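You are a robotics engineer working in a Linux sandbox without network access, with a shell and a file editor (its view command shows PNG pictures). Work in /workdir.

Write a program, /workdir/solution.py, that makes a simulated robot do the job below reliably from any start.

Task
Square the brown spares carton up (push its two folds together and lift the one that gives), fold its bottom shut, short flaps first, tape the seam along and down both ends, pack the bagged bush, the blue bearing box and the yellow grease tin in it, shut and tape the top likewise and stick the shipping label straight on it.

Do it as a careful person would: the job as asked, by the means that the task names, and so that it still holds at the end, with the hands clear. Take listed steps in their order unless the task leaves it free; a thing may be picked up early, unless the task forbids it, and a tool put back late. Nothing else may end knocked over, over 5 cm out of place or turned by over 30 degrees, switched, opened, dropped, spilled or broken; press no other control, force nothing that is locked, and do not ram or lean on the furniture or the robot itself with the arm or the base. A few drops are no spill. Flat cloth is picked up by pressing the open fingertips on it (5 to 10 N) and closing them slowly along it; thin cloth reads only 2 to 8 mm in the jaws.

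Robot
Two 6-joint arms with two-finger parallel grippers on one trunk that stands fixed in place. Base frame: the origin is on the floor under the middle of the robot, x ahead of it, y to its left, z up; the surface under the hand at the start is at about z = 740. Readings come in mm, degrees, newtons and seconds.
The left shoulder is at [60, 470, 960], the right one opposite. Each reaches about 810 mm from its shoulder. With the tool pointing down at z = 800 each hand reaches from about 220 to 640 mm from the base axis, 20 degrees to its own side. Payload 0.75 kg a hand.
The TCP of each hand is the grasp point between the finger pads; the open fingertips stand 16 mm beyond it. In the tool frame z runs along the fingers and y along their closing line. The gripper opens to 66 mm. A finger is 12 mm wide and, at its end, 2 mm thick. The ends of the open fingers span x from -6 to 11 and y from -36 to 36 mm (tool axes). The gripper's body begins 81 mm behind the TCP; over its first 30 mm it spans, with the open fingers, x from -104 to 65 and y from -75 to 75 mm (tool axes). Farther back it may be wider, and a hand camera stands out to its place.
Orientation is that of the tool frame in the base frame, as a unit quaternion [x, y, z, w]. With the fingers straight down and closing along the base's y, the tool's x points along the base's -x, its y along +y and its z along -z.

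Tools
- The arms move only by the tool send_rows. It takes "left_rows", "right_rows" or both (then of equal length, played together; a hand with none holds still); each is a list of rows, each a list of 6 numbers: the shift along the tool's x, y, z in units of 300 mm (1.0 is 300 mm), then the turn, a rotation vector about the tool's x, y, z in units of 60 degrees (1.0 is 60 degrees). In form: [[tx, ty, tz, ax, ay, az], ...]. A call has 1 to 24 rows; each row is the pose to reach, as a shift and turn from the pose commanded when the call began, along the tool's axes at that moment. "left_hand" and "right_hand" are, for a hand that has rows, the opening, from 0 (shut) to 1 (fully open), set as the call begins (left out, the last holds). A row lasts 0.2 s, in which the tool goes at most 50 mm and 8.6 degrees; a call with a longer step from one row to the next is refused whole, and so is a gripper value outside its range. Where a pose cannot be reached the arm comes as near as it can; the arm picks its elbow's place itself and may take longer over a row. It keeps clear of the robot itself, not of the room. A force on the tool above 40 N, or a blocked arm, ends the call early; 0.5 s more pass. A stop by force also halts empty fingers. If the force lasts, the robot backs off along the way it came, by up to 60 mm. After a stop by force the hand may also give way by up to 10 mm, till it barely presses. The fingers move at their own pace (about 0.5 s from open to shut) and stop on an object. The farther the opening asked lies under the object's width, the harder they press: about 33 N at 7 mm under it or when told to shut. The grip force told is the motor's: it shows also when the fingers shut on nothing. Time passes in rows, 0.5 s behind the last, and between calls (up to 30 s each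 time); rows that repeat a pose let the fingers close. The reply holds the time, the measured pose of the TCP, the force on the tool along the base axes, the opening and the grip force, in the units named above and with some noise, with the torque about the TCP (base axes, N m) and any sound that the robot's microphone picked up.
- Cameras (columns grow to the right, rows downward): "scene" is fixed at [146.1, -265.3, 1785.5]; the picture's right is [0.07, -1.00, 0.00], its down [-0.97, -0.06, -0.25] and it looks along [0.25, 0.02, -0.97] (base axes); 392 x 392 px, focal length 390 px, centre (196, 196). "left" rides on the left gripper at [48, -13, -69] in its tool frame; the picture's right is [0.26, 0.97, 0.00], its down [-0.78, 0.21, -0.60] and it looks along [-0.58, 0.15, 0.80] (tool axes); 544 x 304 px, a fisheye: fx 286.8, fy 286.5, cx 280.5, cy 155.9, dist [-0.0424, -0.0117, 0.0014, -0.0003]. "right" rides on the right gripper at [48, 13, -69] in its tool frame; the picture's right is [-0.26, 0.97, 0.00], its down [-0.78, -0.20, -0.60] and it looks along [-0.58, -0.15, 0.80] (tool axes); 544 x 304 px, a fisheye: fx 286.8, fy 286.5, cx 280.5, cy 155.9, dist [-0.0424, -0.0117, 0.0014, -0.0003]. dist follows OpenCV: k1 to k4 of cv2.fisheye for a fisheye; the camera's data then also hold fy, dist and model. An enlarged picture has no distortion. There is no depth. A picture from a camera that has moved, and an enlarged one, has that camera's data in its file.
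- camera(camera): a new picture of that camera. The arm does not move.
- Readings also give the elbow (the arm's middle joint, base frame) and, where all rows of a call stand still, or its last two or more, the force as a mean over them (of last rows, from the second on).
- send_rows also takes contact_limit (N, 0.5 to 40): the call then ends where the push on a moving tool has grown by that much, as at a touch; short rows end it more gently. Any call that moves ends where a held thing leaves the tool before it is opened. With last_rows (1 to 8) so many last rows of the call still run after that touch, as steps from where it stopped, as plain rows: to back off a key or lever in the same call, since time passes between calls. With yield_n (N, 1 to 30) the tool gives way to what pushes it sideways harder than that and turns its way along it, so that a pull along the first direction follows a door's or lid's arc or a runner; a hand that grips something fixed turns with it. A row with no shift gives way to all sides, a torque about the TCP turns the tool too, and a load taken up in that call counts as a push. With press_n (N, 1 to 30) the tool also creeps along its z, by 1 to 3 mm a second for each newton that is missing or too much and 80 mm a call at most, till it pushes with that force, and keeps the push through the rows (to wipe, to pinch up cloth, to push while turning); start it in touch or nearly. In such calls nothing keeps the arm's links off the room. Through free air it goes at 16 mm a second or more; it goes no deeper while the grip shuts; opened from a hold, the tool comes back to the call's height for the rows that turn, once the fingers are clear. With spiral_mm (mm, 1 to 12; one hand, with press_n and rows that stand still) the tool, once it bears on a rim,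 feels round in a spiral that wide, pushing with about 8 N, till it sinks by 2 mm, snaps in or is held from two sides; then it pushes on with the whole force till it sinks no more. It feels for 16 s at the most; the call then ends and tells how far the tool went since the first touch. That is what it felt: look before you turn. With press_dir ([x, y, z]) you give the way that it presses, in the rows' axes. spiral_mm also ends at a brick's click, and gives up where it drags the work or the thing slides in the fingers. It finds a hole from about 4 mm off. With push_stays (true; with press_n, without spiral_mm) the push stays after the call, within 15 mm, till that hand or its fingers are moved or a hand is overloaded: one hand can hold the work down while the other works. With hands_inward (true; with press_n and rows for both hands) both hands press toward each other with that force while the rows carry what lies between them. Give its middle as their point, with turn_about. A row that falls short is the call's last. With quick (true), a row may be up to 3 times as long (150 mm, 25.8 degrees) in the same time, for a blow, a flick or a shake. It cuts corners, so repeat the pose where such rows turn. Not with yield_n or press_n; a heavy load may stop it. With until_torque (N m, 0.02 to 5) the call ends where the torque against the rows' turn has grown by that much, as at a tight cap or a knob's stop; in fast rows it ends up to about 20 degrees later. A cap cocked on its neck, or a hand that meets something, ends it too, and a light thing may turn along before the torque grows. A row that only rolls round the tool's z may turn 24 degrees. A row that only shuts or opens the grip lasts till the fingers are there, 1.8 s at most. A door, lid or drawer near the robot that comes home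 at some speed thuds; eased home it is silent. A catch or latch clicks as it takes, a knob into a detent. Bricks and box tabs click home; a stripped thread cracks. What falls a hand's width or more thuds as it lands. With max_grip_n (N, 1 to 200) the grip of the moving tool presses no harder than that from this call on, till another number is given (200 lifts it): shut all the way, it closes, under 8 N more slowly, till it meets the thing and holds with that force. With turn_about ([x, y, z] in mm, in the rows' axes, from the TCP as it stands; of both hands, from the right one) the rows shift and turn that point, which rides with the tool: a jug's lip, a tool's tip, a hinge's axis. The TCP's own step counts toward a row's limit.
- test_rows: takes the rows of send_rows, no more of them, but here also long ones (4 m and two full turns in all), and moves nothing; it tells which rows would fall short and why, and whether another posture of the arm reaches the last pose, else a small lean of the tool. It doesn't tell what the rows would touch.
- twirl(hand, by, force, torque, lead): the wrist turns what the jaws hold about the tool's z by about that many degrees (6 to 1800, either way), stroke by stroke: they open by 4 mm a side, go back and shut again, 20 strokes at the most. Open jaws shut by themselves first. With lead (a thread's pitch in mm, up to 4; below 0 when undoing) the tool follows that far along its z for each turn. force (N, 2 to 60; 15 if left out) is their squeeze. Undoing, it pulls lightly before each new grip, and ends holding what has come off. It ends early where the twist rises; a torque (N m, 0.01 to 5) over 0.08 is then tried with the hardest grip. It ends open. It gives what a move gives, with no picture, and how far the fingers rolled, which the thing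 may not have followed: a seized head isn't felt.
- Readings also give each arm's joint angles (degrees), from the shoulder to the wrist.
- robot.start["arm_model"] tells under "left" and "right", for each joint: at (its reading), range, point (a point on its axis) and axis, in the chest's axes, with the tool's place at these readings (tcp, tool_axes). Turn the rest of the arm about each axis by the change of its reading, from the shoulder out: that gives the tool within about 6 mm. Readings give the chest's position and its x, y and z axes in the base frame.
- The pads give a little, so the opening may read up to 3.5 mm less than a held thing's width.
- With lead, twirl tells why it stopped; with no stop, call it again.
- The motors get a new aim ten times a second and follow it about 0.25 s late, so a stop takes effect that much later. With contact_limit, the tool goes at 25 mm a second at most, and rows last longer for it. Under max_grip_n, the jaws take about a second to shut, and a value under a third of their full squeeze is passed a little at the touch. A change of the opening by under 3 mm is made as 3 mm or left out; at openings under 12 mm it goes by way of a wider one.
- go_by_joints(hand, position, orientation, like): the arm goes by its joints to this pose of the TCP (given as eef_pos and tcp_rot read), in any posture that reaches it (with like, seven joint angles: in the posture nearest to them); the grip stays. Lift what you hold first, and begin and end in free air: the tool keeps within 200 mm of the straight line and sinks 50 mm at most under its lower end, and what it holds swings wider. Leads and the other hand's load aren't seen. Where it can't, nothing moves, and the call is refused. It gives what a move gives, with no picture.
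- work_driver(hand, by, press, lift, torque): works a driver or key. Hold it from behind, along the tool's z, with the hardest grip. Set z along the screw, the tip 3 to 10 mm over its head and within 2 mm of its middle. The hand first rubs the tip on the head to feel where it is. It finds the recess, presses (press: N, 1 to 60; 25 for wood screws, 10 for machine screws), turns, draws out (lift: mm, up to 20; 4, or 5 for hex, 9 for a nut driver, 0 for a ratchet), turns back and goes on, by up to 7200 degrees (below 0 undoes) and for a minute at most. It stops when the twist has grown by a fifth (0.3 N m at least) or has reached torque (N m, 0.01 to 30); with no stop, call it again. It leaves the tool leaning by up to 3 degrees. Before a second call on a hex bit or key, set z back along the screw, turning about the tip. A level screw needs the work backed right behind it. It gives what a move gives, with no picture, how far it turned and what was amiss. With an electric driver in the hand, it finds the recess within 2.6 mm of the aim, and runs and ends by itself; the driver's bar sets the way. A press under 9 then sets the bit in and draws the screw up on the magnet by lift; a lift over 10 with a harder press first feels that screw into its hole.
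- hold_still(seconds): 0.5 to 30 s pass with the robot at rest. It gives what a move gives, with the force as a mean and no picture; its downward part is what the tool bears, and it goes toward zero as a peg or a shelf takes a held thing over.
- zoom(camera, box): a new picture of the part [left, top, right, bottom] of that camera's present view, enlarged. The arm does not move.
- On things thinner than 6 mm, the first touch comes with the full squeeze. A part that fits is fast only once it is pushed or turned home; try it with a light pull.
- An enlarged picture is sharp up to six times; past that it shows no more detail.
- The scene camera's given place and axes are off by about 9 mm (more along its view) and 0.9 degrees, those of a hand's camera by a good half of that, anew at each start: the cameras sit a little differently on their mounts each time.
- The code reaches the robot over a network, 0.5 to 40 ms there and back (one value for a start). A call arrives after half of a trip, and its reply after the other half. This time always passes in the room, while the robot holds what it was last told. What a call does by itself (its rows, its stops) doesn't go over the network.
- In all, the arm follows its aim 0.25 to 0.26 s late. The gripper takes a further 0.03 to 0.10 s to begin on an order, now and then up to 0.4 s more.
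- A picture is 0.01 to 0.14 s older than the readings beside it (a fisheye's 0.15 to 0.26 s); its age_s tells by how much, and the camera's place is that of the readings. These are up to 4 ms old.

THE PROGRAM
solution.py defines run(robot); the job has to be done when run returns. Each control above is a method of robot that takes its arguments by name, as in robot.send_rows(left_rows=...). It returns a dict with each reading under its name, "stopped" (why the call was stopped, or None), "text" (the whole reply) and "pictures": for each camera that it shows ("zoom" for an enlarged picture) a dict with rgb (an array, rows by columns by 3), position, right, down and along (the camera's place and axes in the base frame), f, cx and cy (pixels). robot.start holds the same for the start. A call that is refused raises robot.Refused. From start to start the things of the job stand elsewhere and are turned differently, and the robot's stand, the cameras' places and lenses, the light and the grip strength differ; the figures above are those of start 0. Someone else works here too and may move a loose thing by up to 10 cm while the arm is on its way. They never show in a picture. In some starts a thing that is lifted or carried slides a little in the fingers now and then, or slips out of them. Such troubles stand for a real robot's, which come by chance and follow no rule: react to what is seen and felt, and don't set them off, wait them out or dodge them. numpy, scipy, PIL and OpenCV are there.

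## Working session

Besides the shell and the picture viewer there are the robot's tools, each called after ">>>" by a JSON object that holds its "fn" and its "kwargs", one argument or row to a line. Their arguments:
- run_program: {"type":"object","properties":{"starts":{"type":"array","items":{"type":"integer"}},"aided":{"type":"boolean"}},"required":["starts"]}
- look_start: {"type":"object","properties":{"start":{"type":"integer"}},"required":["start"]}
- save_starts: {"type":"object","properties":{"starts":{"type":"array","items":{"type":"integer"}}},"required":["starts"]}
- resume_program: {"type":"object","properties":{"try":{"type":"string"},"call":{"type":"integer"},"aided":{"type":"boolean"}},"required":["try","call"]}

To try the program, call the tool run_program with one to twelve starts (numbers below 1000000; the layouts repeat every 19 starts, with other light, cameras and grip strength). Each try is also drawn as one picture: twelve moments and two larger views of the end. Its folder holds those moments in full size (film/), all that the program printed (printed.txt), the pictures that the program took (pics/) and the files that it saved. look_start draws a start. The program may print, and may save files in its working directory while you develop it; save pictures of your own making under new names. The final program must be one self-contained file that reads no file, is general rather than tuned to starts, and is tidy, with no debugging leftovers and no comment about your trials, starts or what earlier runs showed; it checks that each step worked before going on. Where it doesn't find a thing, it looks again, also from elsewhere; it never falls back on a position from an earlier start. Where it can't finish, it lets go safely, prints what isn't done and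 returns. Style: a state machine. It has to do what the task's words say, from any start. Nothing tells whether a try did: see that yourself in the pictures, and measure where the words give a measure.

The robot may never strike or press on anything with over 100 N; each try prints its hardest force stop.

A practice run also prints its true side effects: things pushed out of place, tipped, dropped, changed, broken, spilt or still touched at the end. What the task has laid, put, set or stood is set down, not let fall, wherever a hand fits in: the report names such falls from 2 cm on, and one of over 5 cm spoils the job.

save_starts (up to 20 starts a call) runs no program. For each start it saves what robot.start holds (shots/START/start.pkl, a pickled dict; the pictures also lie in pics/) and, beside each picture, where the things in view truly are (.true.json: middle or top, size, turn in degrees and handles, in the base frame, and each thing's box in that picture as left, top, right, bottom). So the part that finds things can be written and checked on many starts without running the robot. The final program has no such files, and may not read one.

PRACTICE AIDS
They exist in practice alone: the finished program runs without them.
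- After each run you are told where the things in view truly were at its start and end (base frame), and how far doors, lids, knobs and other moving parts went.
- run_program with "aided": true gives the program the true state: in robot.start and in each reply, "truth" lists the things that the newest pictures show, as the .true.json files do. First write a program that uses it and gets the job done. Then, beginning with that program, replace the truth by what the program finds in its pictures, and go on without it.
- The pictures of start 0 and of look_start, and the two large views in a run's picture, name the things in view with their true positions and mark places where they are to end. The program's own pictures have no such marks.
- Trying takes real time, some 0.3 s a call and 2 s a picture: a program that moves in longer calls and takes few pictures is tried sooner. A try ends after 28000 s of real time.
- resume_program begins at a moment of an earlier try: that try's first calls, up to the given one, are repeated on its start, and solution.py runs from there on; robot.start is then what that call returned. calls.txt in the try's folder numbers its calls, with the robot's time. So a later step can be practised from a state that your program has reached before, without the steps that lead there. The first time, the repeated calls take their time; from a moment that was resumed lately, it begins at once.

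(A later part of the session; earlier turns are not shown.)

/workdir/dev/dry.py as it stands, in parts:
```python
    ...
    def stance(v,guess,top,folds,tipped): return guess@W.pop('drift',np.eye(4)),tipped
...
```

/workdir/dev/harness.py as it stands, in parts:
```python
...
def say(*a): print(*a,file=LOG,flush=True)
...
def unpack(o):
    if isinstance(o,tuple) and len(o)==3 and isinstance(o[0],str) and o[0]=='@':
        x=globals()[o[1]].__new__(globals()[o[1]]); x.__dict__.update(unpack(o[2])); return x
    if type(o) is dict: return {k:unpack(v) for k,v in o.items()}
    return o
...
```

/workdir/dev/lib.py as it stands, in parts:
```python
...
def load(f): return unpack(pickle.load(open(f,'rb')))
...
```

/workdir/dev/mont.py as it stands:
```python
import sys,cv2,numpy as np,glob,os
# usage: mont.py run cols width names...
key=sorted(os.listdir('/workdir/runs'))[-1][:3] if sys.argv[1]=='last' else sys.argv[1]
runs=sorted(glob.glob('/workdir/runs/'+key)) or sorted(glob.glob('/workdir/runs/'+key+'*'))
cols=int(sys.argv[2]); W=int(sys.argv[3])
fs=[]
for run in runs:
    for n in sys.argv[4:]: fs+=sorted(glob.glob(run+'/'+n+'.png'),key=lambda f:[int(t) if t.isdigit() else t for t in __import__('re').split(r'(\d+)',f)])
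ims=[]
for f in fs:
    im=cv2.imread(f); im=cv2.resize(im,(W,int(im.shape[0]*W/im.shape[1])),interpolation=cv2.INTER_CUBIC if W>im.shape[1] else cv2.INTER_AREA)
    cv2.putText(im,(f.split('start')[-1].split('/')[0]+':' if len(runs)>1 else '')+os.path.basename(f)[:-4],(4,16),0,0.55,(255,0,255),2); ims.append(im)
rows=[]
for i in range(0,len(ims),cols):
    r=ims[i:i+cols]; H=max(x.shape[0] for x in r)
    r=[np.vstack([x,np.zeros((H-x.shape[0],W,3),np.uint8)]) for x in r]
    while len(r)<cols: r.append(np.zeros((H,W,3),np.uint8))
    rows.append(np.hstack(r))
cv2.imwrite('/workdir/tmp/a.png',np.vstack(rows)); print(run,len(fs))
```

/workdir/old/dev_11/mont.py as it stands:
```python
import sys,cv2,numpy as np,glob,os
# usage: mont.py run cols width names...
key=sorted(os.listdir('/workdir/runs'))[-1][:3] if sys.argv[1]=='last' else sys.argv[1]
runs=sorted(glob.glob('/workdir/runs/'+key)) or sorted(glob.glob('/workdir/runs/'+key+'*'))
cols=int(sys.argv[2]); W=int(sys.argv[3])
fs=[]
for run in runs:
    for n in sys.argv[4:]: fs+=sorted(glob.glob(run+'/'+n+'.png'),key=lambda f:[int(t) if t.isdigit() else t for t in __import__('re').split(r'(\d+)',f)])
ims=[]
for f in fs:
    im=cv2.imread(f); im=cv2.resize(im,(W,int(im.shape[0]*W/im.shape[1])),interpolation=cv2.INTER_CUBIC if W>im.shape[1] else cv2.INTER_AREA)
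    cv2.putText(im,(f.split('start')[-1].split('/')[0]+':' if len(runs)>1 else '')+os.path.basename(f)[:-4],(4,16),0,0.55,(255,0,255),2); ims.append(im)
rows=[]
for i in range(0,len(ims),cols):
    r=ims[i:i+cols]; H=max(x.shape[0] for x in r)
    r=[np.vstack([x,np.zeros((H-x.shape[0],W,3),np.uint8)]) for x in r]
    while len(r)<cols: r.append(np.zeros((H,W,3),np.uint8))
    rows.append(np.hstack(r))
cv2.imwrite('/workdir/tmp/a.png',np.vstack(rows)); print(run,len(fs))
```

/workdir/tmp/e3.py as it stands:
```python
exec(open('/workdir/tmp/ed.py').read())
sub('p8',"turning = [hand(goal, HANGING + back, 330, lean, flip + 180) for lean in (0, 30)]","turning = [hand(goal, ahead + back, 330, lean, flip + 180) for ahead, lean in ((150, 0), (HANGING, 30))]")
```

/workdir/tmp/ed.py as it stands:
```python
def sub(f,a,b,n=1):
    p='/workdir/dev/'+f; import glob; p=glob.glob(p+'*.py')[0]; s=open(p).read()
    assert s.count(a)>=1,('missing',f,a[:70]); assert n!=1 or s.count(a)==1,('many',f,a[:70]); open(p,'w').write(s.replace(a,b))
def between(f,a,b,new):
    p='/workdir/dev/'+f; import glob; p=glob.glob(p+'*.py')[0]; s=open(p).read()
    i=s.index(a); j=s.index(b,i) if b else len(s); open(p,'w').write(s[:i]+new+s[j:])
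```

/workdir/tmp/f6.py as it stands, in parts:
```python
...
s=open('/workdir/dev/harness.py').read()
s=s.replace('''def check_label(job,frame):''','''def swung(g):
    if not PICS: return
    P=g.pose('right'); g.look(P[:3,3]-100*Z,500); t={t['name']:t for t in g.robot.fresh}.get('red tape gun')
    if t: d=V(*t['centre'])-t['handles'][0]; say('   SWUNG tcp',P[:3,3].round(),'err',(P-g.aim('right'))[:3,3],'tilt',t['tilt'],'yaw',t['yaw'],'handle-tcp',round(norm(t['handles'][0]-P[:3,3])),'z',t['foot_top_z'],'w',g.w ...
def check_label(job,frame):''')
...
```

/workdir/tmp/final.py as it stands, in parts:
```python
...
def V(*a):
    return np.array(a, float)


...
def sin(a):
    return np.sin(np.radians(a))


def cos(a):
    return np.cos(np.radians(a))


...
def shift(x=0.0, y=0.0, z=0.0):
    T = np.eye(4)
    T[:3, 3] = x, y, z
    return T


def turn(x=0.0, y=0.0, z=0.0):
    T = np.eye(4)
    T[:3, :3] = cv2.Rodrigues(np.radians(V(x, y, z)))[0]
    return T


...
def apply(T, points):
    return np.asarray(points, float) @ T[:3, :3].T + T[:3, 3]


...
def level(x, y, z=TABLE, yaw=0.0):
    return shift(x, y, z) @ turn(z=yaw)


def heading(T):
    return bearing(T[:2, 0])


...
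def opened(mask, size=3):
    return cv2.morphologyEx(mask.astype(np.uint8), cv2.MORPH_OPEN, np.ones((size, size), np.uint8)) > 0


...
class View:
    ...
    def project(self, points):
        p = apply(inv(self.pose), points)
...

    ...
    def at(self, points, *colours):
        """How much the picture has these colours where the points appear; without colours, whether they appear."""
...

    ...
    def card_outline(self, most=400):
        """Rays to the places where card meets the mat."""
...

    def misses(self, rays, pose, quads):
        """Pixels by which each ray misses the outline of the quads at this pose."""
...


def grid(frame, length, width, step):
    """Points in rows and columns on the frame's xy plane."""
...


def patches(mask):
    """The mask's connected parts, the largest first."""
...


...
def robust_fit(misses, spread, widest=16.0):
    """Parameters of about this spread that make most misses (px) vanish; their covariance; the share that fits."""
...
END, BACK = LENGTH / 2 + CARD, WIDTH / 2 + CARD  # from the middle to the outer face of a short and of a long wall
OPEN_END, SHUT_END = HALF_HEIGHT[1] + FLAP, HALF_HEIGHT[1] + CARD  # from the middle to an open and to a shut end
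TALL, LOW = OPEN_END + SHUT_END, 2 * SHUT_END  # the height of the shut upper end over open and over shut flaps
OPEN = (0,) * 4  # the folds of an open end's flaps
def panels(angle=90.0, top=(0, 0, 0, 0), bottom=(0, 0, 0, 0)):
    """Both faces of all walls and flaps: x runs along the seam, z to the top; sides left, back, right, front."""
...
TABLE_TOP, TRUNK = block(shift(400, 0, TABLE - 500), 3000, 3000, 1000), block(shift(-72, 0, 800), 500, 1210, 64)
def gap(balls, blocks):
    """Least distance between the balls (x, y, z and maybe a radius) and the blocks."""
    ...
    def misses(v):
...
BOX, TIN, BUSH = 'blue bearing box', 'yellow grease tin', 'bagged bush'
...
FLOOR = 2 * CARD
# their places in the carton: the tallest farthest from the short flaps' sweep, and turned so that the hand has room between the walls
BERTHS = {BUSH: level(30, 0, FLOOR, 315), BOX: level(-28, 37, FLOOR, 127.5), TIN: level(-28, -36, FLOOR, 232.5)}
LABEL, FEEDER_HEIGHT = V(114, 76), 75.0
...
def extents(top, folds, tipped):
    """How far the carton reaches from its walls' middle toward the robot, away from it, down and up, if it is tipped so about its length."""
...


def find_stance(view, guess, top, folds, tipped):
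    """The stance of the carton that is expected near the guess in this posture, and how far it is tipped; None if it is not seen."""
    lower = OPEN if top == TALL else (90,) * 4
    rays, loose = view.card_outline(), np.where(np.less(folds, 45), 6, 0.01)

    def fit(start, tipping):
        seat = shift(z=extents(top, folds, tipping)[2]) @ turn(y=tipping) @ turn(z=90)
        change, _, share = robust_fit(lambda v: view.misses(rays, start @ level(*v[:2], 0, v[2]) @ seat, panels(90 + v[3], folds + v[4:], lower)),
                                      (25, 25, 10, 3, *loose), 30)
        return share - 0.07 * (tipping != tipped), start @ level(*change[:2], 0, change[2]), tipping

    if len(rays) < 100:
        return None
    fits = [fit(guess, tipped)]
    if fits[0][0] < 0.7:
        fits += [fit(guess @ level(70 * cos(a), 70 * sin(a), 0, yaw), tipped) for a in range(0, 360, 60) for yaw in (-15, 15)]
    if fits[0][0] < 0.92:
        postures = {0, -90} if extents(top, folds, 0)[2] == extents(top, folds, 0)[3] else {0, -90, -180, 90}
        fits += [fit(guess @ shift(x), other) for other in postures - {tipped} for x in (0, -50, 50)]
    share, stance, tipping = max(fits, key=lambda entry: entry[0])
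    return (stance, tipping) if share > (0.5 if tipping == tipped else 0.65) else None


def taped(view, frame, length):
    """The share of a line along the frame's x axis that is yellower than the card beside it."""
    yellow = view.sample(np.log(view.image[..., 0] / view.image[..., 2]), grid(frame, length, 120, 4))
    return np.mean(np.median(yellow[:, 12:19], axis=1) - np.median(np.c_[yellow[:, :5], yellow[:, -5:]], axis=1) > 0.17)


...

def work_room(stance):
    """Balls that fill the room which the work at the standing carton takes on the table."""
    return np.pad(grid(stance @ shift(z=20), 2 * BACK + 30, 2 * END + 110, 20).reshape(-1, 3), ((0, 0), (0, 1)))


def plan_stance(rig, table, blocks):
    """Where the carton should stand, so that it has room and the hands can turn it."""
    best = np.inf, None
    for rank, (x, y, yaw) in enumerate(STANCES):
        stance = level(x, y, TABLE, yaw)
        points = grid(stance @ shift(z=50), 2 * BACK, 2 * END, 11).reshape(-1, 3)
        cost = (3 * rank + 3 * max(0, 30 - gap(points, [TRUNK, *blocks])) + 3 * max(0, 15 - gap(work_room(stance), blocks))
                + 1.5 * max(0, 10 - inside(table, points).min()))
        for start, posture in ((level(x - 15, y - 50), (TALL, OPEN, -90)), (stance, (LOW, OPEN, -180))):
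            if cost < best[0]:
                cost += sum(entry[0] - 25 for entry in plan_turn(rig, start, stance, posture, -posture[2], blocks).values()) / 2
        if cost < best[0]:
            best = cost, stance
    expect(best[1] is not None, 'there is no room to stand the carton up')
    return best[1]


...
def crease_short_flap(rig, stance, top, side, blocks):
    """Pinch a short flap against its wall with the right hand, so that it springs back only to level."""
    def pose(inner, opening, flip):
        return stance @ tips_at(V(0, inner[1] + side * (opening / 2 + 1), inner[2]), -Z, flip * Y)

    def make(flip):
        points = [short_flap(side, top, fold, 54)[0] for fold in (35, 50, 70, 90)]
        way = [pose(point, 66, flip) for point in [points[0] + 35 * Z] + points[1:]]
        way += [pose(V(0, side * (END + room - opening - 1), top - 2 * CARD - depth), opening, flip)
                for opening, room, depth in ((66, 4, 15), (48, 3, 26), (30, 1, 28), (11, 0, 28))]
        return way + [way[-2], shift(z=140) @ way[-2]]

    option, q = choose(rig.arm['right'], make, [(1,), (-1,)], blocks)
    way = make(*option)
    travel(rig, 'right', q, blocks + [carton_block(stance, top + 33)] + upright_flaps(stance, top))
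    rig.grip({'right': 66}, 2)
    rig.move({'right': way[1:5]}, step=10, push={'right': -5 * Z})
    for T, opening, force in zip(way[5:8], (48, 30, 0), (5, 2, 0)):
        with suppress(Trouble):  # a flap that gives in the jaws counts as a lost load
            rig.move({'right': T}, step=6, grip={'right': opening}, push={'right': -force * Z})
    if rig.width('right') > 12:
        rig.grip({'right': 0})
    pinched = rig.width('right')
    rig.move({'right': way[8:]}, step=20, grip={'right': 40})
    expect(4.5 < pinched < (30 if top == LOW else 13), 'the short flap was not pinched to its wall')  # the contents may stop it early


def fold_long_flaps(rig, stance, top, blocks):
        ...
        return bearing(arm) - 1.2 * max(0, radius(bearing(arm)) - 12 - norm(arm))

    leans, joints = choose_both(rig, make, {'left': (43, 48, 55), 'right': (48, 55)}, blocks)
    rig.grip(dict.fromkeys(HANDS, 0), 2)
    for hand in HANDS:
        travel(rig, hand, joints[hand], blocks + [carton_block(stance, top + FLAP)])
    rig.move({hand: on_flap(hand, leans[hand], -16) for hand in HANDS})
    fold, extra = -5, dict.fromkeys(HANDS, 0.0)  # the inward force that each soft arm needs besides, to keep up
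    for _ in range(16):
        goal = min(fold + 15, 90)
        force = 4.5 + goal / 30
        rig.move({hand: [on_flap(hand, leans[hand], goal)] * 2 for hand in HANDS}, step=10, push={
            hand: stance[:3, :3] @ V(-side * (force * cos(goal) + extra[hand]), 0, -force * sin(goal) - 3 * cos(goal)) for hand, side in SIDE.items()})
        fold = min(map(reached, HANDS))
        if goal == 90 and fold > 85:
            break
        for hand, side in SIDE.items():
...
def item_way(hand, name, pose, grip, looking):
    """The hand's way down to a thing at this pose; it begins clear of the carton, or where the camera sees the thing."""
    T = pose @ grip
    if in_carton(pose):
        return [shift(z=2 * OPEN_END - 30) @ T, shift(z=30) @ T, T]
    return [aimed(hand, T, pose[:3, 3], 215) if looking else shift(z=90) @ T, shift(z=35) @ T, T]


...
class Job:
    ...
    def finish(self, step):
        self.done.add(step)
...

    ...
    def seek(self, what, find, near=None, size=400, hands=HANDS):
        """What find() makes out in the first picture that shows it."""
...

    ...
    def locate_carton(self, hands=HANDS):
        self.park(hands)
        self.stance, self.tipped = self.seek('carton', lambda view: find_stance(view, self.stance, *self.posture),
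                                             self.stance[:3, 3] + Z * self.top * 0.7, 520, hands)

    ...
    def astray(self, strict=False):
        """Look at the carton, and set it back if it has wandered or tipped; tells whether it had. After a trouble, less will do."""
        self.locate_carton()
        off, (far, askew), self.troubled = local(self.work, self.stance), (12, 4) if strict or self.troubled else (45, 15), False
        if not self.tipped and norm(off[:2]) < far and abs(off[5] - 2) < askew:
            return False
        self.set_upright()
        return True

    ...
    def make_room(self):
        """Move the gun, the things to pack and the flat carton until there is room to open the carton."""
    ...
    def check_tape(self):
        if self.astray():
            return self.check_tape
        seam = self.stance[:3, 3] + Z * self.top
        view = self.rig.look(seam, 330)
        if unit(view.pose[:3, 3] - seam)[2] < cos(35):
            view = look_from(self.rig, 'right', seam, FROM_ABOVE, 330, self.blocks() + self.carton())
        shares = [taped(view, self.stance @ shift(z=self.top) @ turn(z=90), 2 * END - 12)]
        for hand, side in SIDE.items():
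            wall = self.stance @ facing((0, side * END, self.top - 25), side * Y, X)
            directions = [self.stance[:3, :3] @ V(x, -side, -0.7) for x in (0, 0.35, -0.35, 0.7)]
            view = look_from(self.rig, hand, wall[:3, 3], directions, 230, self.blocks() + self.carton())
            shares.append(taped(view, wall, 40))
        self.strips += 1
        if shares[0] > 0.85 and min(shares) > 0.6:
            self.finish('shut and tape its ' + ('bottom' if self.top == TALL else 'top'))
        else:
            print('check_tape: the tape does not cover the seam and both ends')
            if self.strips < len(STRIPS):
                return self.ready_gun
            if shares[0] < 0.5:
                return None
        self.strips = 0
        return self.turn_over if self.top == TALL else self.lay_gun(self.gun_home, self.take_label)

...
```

```bash
cd /workdir; cat > tmp/t18.py <<'EOF'
exec(open('/workdir/dev/lib.py').read())
job=unpack(pickle.load(open('/workdir/runs/103_start59/ck_549_fold_longs.pkl','rb'))[1])
print(job.posture, job.stance[:2,3])
for n in ('v505z','v518z','v532z','v545z','v546s','v551z'):
    view=load('/workdir/runs/103_start59/%s.pkl'%n)
    rays=view.card_outline(); top,folds,_=job.posture
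    out=[]
    for sprung,spread in ((0,6),(0,20),(30,15),(55,15)):
        f=np.where(np.less(folds,45),sprung,folds); loose=np.where(np.less(folds,45),spread,0.01)
        seat=shift(z=extents(top,folds,0)[2])@turn(z=90)
        ch,_,share=robust_fit(lambda v: view.misses(rays, job.work@level(*v[:2],0,v[2])@seat, panels(90+v[3], f+v[4:], (90,)*4)),(25,25,10,3,*loose),30)
        out.append((round(share,2),ch[:3].round().tolist(),(f+ch[4:]).round().tolist()))
    print(n,*out,sep='\n   ')
EOF
python3 tmp/t18.py; python3 dev/mont.py 103_start59 3 400 v505z v518z v551z
```

```text
(109.0, array([95.,  0., 95.,  0.]), 0) [ 337.7 -196.9]
v505z
   (np.float64(0.92), [26.0, -0.0, 1.0], [95.0, -4.0, 95.0, 17.0])
   (np.float64(0.92), [27.0, -0.0, 1.0], [95.0, 1.0, 95.0, 17.0])
   (np.float64(0.97), [27.0, -0.0, 1.0], [95.0, 23.0, 95.0, 21.0])
   (np.float64(0.94), [27.0, -0.0, 1.0], [95.0, 24.0, 95.0, 71.0])
v518z
   (np.float64(0.66), [-1.0, -1.0, -1.0], [95.0, 2.0, 95.0, -2.0])
   (np.float64(0.9), [-1.0, -1.0, -1.0], [95.0, 2.0, 95.0, -68.0])
   (np.float64(0.98), [-1.0, -1.0, -1.0], [95.0, 24.0, 95.0, 33.0])
   (np.float64(0.89), [-1.0, 0.0, -1.0], [95.0, 55.0, 95.0, 59.0])
v532z
   (np.float64(0.66), [-1.0, 13.0, -1.0], [95.0, 3.0, 95.0, -2.0])
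   (np.float64(0.9), [-1.0, 13.0, -1.0], [95.0, 10.0, 95.0, -66.0])
   (np.float64(0.99), [-2.0, 13.0, -1.0], [95.0, 24.0, 95.0, 24.0])
   (np.float64(0.94), [-2.0, 14.0, -1.0], [95.0, 79.0, 95.0, 63.0])
v545z
   (np.float64(0.64), [-1.0, -1.0, -0.0], [95.0, -2.0, 95.0, -3.0])
   (np.float64(0.87), [-1.0, -1.0, -0.0], [95.0, 7.0, 95.0, -58.0])
   (np.float64(0.99), [-2.0, -1.0, -0.0], [95.0, 24.0, 95.0, 22.0])
   (np.float64(0.9), [-2.0, -1.0, -0.0], [95.0, 42.0, 95.0, 66.0])
v546s
   (np.float64(0.77), [-1.0, -2.0, -0.0], [95.0, -2.0, 95.0, -2.0])
   (np.float64(0.86), [-1.0, -1.0, -0.0], [95.0, -0.0, 95.0, -58.0])
   (np.float64(0.92), [-2.0, -1.0, -0.0], [95.0, 24.0, 95.0, 22.0])
   (np.float64(0.86), [-2.0, -1.0, -0.0], [95.0, 35.0, 95.0, 62.0])
v551z
   (np.float64(0.64), [-1.0, -1.0, -0.0], [95.0, 1.0, 95.0, -2.0])
   (np.float64(0.85), [-1.0, -1.0, -0.0], [95.0, 1.0, 95.0, -60.0])
   (np.float64(0.99), [-2.0, -1.0, -0.0], [95.0, 24.0, 95.0, 20.0])
   (np.float64(0.89), [-2.0, -1.0, -0.0], [95.0, 39.0, 95.0, 65.0])
/workdir/runs/103_start59 3
```

View /workdir/tmp/a.png

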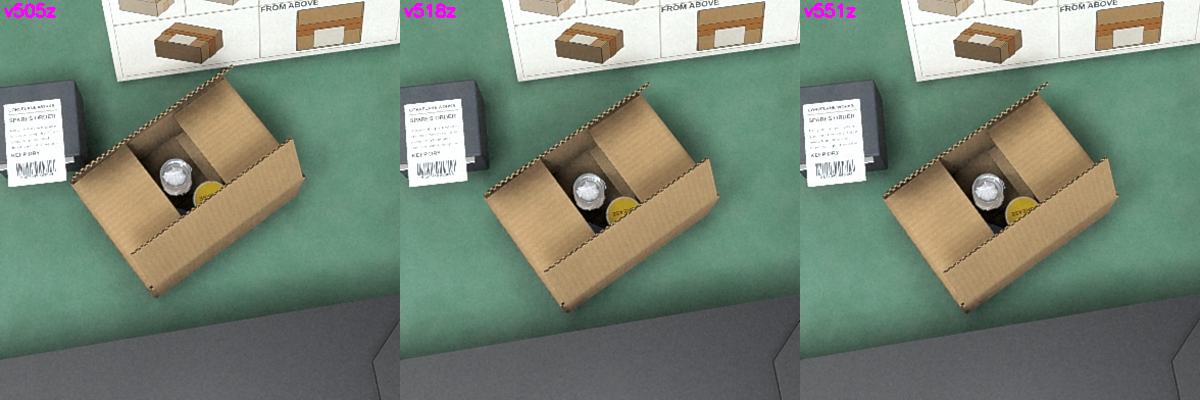

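```bash
cd /workdir; cat > tmp/e1.py <<'EOF'
exec(open('/workdir/tmp/ed.py').read())
sub('p6',"BERTHS = {BUSH: level(30, 0, FLOOR, 315), BOX: level(-28, 37, FLOOR, 127.5), TIN: level(-28, -36, FLOOR, 232.5)}",
 "BERTHS = {BUSH: level(-28, 26, FLOOR, 127.5), BOX: level(30, 0, FLOOR, 315), TIN: level(-28, -35, FLOOR, 232.5)}")
between('p6',"def find_stance","def taped",'''def find_stance(view, guess, top, folds, tipped):
    """The stance of the carton that is expected near the guess in this posture, its folds and its tipping; None if it is not seen."""
    lower, rays = OPEN if top == TALL else (90,) * 4, view.card_outline()

    def fit(start, tipping, flaps=folds, spring=6):
        seat = shift(z=extents(top, flaps, tipping)[2]) @ turn(y=tipping) @ turn(z=90)
        change, _, share = robust_fit(lambda v: view.misses(rays, start @ level(*v[:2], 0, v[2]) @ seat, panels(90 + v[3], flaps + v[4:], lower)),
                                      (25, 25, 10, 3, *np.where(np.less(flaps, 45), spring, 0.01)), 30)
        return share - 0.07 * (tipping != tipped or flaps is not folds), start @ level(*change[:2], 0, change[2]), flaps, tipping

    if len(rays) < 100:
        return None
    fits = [fit(guess, tipped)]
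    if fits[0][0] < 0.92 and min(folds[::2]) > 80:  # the long flaps may have sprung up, or stayed down
        fits += [fit(guess, tipped, V(folds[0], fold, folds[2], fold), 15) for fold in (30, 90)]
    best = max(entry[0] for entry in fits)
    if best < 0.7:
        fits += [fit(guess @ level(70 * cos(a), 70 * sin(a), 0, yaw), tipped) for a in range(0, 360, 60) for yaw in (-15, 15)]
    if best < 0.92:
        postures = {0, -90} if extents(top, folds, 0)[2] == extents(top, folds, 0)[3] else {0, -90, -180, 90}
        fits += [fit(guess @ shift(x), other) for other in postures - {tipped} for x in (0, -50, 50)]
    share, stance, flaps, tipping = max(fits, key=lambda entry: entry[0])
    say('   STANCE', stance[:2, 3], round(heading(stance), 1), 'share %.2f' % share, len(rays), 'TIPPED %d' % tipping if tipping else '', '' if flaps is folds else flaps)  # DEV
    return (stance, flaps, tipping) if share > (0.5 if tipping == tipped else 0.65) else None


''')
sub('p9',"""        self.stance, self.tipped = self.seek('carton', lambda view: find_stance(view, self.stance, *self.posture),
                                             self.stance[:3, 3] + Z * self.top * 0.7, 520, hands)""",
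"""        self.stance, self.folds, self.tipped = self.seek('carton', lambda view: find_stance(view, self.stance, *self.posture),
                                                         self.stance[:3, 3] + Z * self.top * 0.7, 520, hands)""")
sub('p8',"""        return [shift(z=2 * OPEN_END - 30) @ T, shift(z=30) @ T, T]""","""        return [pose @ shift(-35, 0, 2 * OPEN_END - 30) @ grip, shift(z=30) @ T, T]""")
sub('p8','''it begins clear of the carton, or where the camera sees the thing."""''','''it begins over the carton's middle, or where the camera sees the thing."""''')
sub('p7',"pinched < (30 if top == LOW else 13)","pinched < (45 if top == LOW else 13)")
sub('p7',"for _ in range(16):","for _ in range(22):")
sub('p7',"""def work_room(stance):""",'''def footprint(stance):
    """Points all through the standing carton, as high as the trunk."""
    return grid(stance @ shift(z=50), 2 * BACK, 2 * END, 11).reshape(-1, 3)


def work_room(stance):''')
sub('p7',"""        points = grid(stance @ shift(z=50), 2 * BACK, 2 * END, 11).reshape(-1, 3)
        cost = (3""","""        points = footprint(stance)
        cost = (3""")
sub('p9',"""        if not self.tipped and norm(off[:2]) < far and abs(off[5] - 2) < askew:
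            return False""","""        room, due = (gap(footprint(stance), [TRUNK]) for stance in (self.stance, self.work))
        if not self.tipped and norm(off[:2]) < far and abs(off[5] - 2) < askew and room > min(10, due - 12):
            return False""")
sub('p9',"""            self.finish('shut and tape its ' + ('bottom' if self.top == TALL else 'top'))""",
"""            self.finish('shut and tape its ' + ('bottom' if self.top == TALL else 'top'))
            self.folds[:] = 90""")
EOF
python3 tmp/e1.py; cat tmp/ed.py; grep -n "find_stance" dev/*.py | cut -c1-160
```

```text
def sub(f,a,b,n=1):
    p='/workdir/dev/'+f; import glob; p=glob.glob(p+'*.py')[0]; s=open(p).read()
    assert s.count(a)>=1,('missing',f,a[:70]); assert n!=1 or s.count(a)==1,('many',f,a[:70]); open(p,'w').write(s.replace(a,b))
def between(f,a,b,new):
    p='/workdir/dev/'+f; import glob; p=glob.glob(p+'*.py')[0]; s=open(p).read()
    i=s.index(a); j=s.index(b,i) if b else len(s); open(p,'w').write(s[:i]+new+s[j:])
dev/dry.py:51:        find_label=lambda v,f,*a:Lb if abs(f[2,3]-815)<1 else f,find_tube=lambda v,p,a:V(*p,85),find_stance=stance,find_packed=lambda v,n,s:W[n] i
dev/p6_find.py:208:def find_stance(view, guess, top, folds, tipped):
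dev/p9_job.py:92:        self.stance, self.folds, self.tipped = self.seek('carton', lambda view: find_stance(view, self.stance, *self.posture),
```

```bash
cd /workdir; for s in 34 50 55 58 59 62 67 68 70; do echo "== $s"; grep -h "LATERAL\|swivel\|TAPE \|INHAND" runs/103_start$s/log.txt | sed 's/array//g' | cut -c1-110 | tr '\n' '|' | sed 's/INHAND/\nINHAND/g; s/ \+/ /g; s/tilt [0-9]*//g; s/LATERAL//g'; echo; done
```

```text
== 34
 
INHAND mid [3.4 3.6 1.9] handle [3.4 3.7 1.1] roller~ [3.5 3.5 3.1] w 21.9 22.3|  first 0.8 | swivel (([ -2.9, -7.6, -11.3]), ([-0.7, -6.7, 6.2, 0.3, 5.5, -0.2]))|  top -6.3 |  last -12.9 |TAPE [100. 100. 100.]| 
INHAND mid [ 3.5 4.1 -0.7] handle [ 3.9 3. -0.7] roller~ [ 3. 5.7 -0.8] w 21.9 21.9|  first 0.8 | swivel False|  top 19.5 |  last 12.7 |TAPE [ 0. 45.5 18.2]| 
INHAND mid [3.2 3. 0.4] handle [ 3.4 2.4 -0.9] roller~ [2.8 3.9 2.3] w 21.9 21.6|  first 2.0 | swivel (([ 1.3, 0.3, -22.9]), ([-1.8, 0.1, 0.3, 0. , 8. , -0. ]))|  top 13.3 |  last 8.3 |TAPE [100. 100. 100.]|
== 50
 
INHAND mid [ 2.9 5. -4.5] handle [ 2.6 5.4 -3.8] roller~ [ 3.4 4.4 -5.6] w 21.8 20.6|TAPE [0. 0. 0.]|TAPE [0. 0. 0.]|
== 55
 
INHAND mid [1.3 2.3 7.3] handle [0.6 3. 6.7] roller~ [2.4 1.3 8.3] w 22.0 20.5|  first -4.6 | swivel (([ 2.2, 0.2, -8. ]), ([-2.3, -0.3, 0.2, -0. , 3. , 0.2]))|  top -6.3 |  last -8.3 |TAPE [100. 100. 100.]| 
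INHAND mid [1.1 3. 6.6] handle [1. 4.8 5.6] roller~ [1.2 0.2 8.1] w 22.0 21.4|  first 7.4 | swivel (([ -1.3, -1.1, -21.6]), ([-1.4, -0.2, 3.8, -0.2, 8.1, -0.7]))|  top -12.6 |  last -12.8 |TAPE [ 86.4 63.6 100. ]|
== 58
 
INHAND mid [ 4.9 3.8 -5.8] handle [ 4.3 2.1 -10.4] roller~ [5.6 6.3 1.3] w 21.9 33.0|  first -4.2 |  top -1.8 |  last -4.9 |TAPE [100. 100. 100.]| 
INHAND mid [ 1.6 3. -3.6] handle [ 1.8 2.3 -3.9] roller~ [ 1.4 3.9 -3.2] w 21.9 33.1|  first 1.7 |  top 1.9 |  last 1.8 |TAPE [100. 100. 100.]|
== 59
 
INHAND mid [ 1.6 3.2 -4.7] handle [ 1.5 1.9 -5.5] roller~ [ 1.9 5.2 -3.6] w 21.8 23.3|  first -3.5 | swivel (([ 1. , -1.1, -3.1]), ([-1.6, -1.1, 0.7, 0.3, 1.6, 0.2]))|  top 1.7 |  last 2.0 |TAPE [100. 100. 100.]| 
INHAND mid [ 1.9 3.4 -6.4] handle [ 1. 3.5 -6.6] roller~ [ 3.2 3.1 -6.1] w 21.8 24.3|  first 2.6 | swivel (([ -1.1, 0.6, -19.5]), ([ 0.1, 0.2, 2.6, -0.2, 7. , -0.1]))|  top -5.0 |  last -8.4 |TAPE [100. 100. 100.]|
== 62
 
INHAND mid [1.1 1.4 4.2] handle [1.4 0.6 0.8] roller~ [0.8 2.6 9.1] w 21.8 32.7|  first -5.6 |  top -2.4 |  last 0.8 |TAPE [100. 100. 100.]| 
INHAND mid [3.1 2.3 4. ] handle [ 3.9 1.1 -6. ] roller~ [ 1.8 4.1 19.1] w 21.8 31.9|  first -11.0 |  top -10.6 |  last -29.6 |TAPE [ 93.2 0. 100. ]| 
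INHAND mid [1.6 1.3 3.5] handle [ 1.9 1.1 -1.6] roller~ [ 1.1 1.6 11. ] w 21.8 33.0|  first -0.0 |  top -1.0 |  last -10.8 |TAPE [100. 100. 100.]|
== 67
 
INHAND mid [ 0.8 -0.5 -6.1] handle [ 1. -0.7 -6.3] roller~ [ 0.6 -0.1 -5.7] w 21.6 33.2|  first 3.2 | swivel (([0.4, 1.1, 1.3]), ([-0.3, -0.1, 0.1, -0.2, -0.3, 0.4]))|  top 3.1 |  last -1.0 |TAPE [100. 100. 100.]| 
INHAND mid [ 1. -0.9 -5.9] handle [ 1.3 -2.5 -8.5] roller~ [ 0.5 1.5 -2.1] w 21.6 33.2|  first -0.4 | swivel (([-1.3, -2.1, 0.6]), ([-0.2, -3.2, 3.3, 0.3, 0.8, 0.6]))|  top 2.7 |  last -3.5 |TAPE [100. 100. 100.]|
== 68
 
INHAND mid [ 0.9 10.2 -5.4] handle [ 0.9 11.5 -5.7] roller~ [ 1. 8.3 -5.1] w 21.8 33.1|  first 3.5 |  top 3.2 |  last 1.2 |TAPE [100. 100. 100.]|
== 70
 
INHAND mid [ 3.3 10.9 -4.3] handle [ 3.7 8.8 -4.8] roller~ [ 2.6 14.2 -3.7] w 21.9 23.8|  first 3.4 | swivel (([ 2.6, 2.1, -7. ]), ([-1.5, 1.2, -1.4, -0.2, 2.2, 0.2]))|  top 1.9 |  last -1.8 |TAPE [100. 100. 100.]| 
INHAND mid [ 1.9 9.4 -4.5] handle [ 2.2 7.7 -4.4] roller~ [ 1.3 11.9 -4.6] w 21.9 24.1|  first 1.6 |  top 8.0 |  last 9.7 |TAPE [100. 100. 100.]|
```

```bash
cd /workdir; cat runs/103_start50/printed.txt | tail -25 | cut -c1-200; ls runs/103_start50/film | tr '\n' ' '; python3 - <<'EOF'
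import json,glob
d=json.load(open(sorted(glob.glob('/workdir/shots/50/pics/*scene*.true.json')+glob.glob('/workdir/shots/12/pics/*scene*.true.json')+glob.glob('/workdir/shots/*/pics/*scene*.true.json'))[0]))
print(json.dumps(d)[:1500])
EOF
```

```text
fold_longs: a long flap does not go down
tape: the tape gun has slid in the jaws
take_gun: stopped in row 10 (right hand): the held thing left the tool; the commanded pose is now the measured one
tape: the tape gun has slid in the jaws
tape: stopped in row 13 (right hand): the held thing left the tool; the commanded pose is now the measured one
place_gun: stopped in row 4 (right hand): the force on the tool passed its limit at 40 N (the readings are from after the stop); the commanded pose is now the measured one
check_tape: the tape does not cover the seam and both ends
tape: the tape gun has slid in the jaws
tape: stopped in row 22 (right hand): the held thing left the tool; the commanded pose is now the measured one
place_gun: the right arm finds no clear way to do it
place_gun: the right arm finds no clear way to do it
place_gun: the right arm finds no clear way to do it
place_gun: the right arm finds no clear way to do it
check_tape: the tape does not cover the seam and both ends
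ready_gun: the right arm finds no clear way to do it
place_gun: the right arm finds no clear way to do it
ready_gun: the right arm finds no clear way to do it
place_gun: the right arm finds no clear way to do it
ready_gun: the right arm finds no clear way to do it
place_gun: the right arm finds no clear way to do it
ready_gun: the right arm finds no clear way to do it
place_gun: the right arm finds no clear way to do it
ready_gun: the right arm finds no clear way to do it
Not done: shut and tape its bottom; pack the bagged bush; pack the blue bearing box; pack the yellow grease tin; shut and tape its top; stick the label on
00_0s.png 01_38s.png 02_75s.png 03_98s.png 04_157s.png 05_226s.png 06_355s.png 07_471s.png 08_574s.png 09_690s.png 10_787s.png 11_925s.png {"time_s": 0.0, "things": [{"name": "brown spares carton", "centre": [386.0, -213.0, 742.0], "size": [240.0, 101.0, 4.0], "yaw": -79.0, "tilt": 0, "foot_top_z": [740.0, 743.0]}, {"name": "bagged bush", "centre": [295.0, 28.0, 760.0], "size": [42.0, 42.0, 40.0], "yaw": -78.0, "tilt": 0, "foot_top_z": [740.0, 780.0], "box": [82, 225, 102, 244]}, {"name": "brown spares carton inside", "top": [343.0, -222.0, 828.0], "size": [228.0, 158.0], "yaw": -79.0}, {"name": "blue bearing box", "centre": [350.0, 136.0, 751.0], "size": [52.0, 52.0, 22.0], "yaw": -157.0, "tilt": 0, "foot_top_z": [740.0, 762.0], "box": [44, 200, 69, 225]}, {"name": "yellow grease tin", "centre": [474.0, 160.0, 755.0], "size": [50.0, 50.0, 30.0], "yaw": 13.0, "tilt": 0, "foot_top_z": [740.0, 770.0], "box": [42, 157, 64, 178]}, {"name": "shipping label", "centre": [515.0, 11.0, 815.0], "size": [76.0, 114.0, 0.0], "yaw": -75.0, "tilt": 0, "foot_top_z": [814.0, 816.0], "box": [86, 126, 121, 172]}, {"name": "brown spares carton left wall", "centre": [380.0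, -179.0, 749.0], "moves": "turns", "axis": [-0.98, -0.19, 0.0], "pivot": [396.0, -262.0, 750.0], "now": 2.0, "shut_open": [90.0, 0.0], "box": [140, 189, 207, 230]}, {"name": "brown spares carton back wall", "centre": [418.0, -380.0, 752.0], "moves": "turns", "axis": [-0.98, -0.19, 0.0], "pivot": [441.0, -498.0, 750.0], "now": 178.0, "shut_open": [90.0, 0.0], "box": [202, 175, 296, 223]}, {"name": "brown spares carton left bottom flap", "centre": [291.0, -196.0, 74
```

View /workdir/runs/103_start50/film.png

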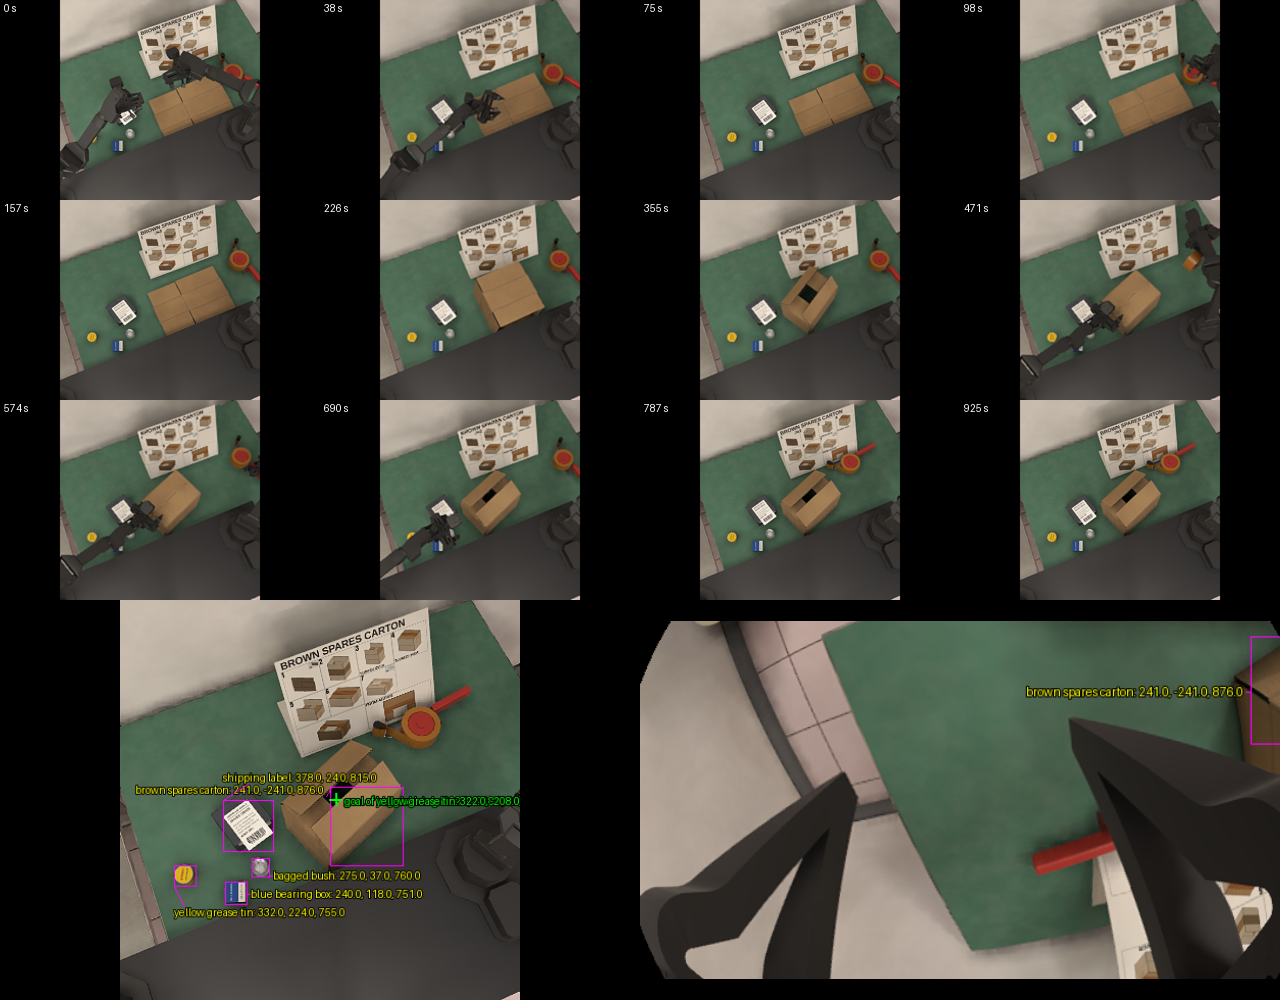

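```bash
cd /workdir; cat dev/lib.py | head -30; ls runs/103_start50/ | grep "v00" | tr '\n' ' '; cat > tmp/t19.py <<'EOF'
exec(open('/workdir/dev/lib.py').read())
import glob
for run in sorted(glob.glob('/workdir/runs/10[0-3]_start*'))[:30]:
    cks=sorted(glob.glob(run+'/ck_*make_room.pkl'))
    if not cks: continue
    job=unpack(pickle.load(open(cks[0],'rb'))[1])
    vs=[v for v in sorted(glob.glob(run+'/v0[3-9]*s.pkl'))]
    if not vs: continue
    view=load(vs[0]); label=job.label
    points = grid(level(700, -300), 440, 800, 5)
    white = opened(view.at(points, 'white', 'pale') > 0.5, 5) & (norm(view.project(points) - view.project(label[:3, 3]), axis=2) > 36)
    large = np.any([part for part in patches(white) if part.sum() > 500] + [white & False], axis=0)
    fr,half=job.leaflet[0]; F=inv(fr)@inv(turn(y=20) @ shift(40, 0, 140))
    p=apply(inv(F),points[large])
    out=[]
    for lo,hi in ((-20,25),(25,60),(60,120)):
        m=(p[:,0]>lo)&(p[:,0]<hi); out.append((round(p[m,1].min()),round(p[m,1].max())) if m.any() else None)
    print(run[-11:],F[:2,3].round(),round(heading(F)),'half',half[1],out)
EOF
python3 tmp/t19.py
```

```text
import glob,pickle,json,time,os,sys
for f in sorted(glob.glob('/workdir/dev/p[0-9]_*.py')): exec(compile(open(f).read(),f,'exec'))
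np.set_printoptions(precision=1, suppress=True, linewidth=200)
say=print
h_=open('/workdir/dev/harness.py').read(); exec(h_[h_.index('def pack'):h_.index('def save')])
def load(f): return unpack(pickle.load(open(f,'rb')))
def truth(s):
    T={}
    for c in ('left','right','scene'): T.update({t['name']:t for t in json.load(open(f'/workdir/shots/{s}/pics/000_{c}.true.json'))['things']})
    return T
def trueplace(T):
    for n,off in (('left wall',V(0,35)),('back wall',V(0,-170))):
        t=T.get('brown spares carton '+n)
        if t:
            yaw=bearing(-V(*t['axis'])); return V(*(V(*t['centre'][:2])-turn(z=yaw)[:2,:2]@off),yaw)
def ortho(v,z,x0,x1,y0,y1,k=3,T=np.eye(4)):
    xs=np.arange(x0,x1,1/k); ys=np.arange(y1,y0,-1/k)
    P=np.stack([*np.meshgrid(xs,ys),np.full((len(ys),len(xs)),z)],-1)
    u=v.project(apply(T,P)).astype(np.float32)-0.5
    im=cv2.remap(v.rgb[:,:,::-1],u[...,0],u[...,1],cv2.INTER_CUBIC).copy()
    for x in range(int(np.ceil(x0/20))*20,x1,20):
        cv2.line(im,(int((x-x0)*k),0),(int((x-x0)*k),8),(255,255,255)); cv2.putText(im,str(x),(int((x-x0)*k)-10,20),0,0.33,(255,255,255))
        for y in range(int(np.ceil(y0/20))*20,y1,20):
            cv2.circle(im,(int((x-x0)*k),int((y1-y)*k)),1,(255,255,255),-1)
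    for y in range(int(np.ceil(y0/20))*20,y1,20): cv2.putText(im,str(y),(0,int((y1-y)*k)+4),0,0.33,(255,255,255))
    return im
def why(arm,way,blocks,opening=66):
    way=dense(way); out=[]
    for first in inverse(arm.hand,way[0]):
        path=[first]
v003s.pkl v003s.png v004l.pkl v004l.png v005r.pkl v005r.png v006s.pkl v006s.png v007z.pkl v007z.png v008s.pkl v008s.png v009z.pkl v009z.png 103_start34 [ 613. -170.] -1 half 260.0 [(-200, 230), (-209, 231), (-233, 232)]
103_start50 [ 526. -390.] 0 half 260.0 [(-225, 205), (-245, 205), (-265, 205)]
103_start55 [ 674. -317.] 0 half 260.0 [(-203, 182), (-223, 232), (-252, 233)]
103_start58 [ 631. -210.] 4 half 260.0 [(-232, 195), (-245, 198), (-269, 199)]
103_start59 [ 545. -317.] -1 half 260.0 [(-222, 208), (-237, 209), (-255, 215)]
103_start62 [ 721. -317.] 0 half 260.0 [(-203, 227), (-218, 227), (-244, 227)]
103_start67 [ 761. -377.] 0 half 260.0 [(-213, 227), (-238, 227), (-283, 227)]
103_start68 [ 698. -360.] 2 half 290.0 [(-216, 220), (-232, 219), (-254, 218)]
103_start70 [ 659. -257.] 0 half 260.0 [(-203, 222), (-218, 222), (-237, 228)]
```

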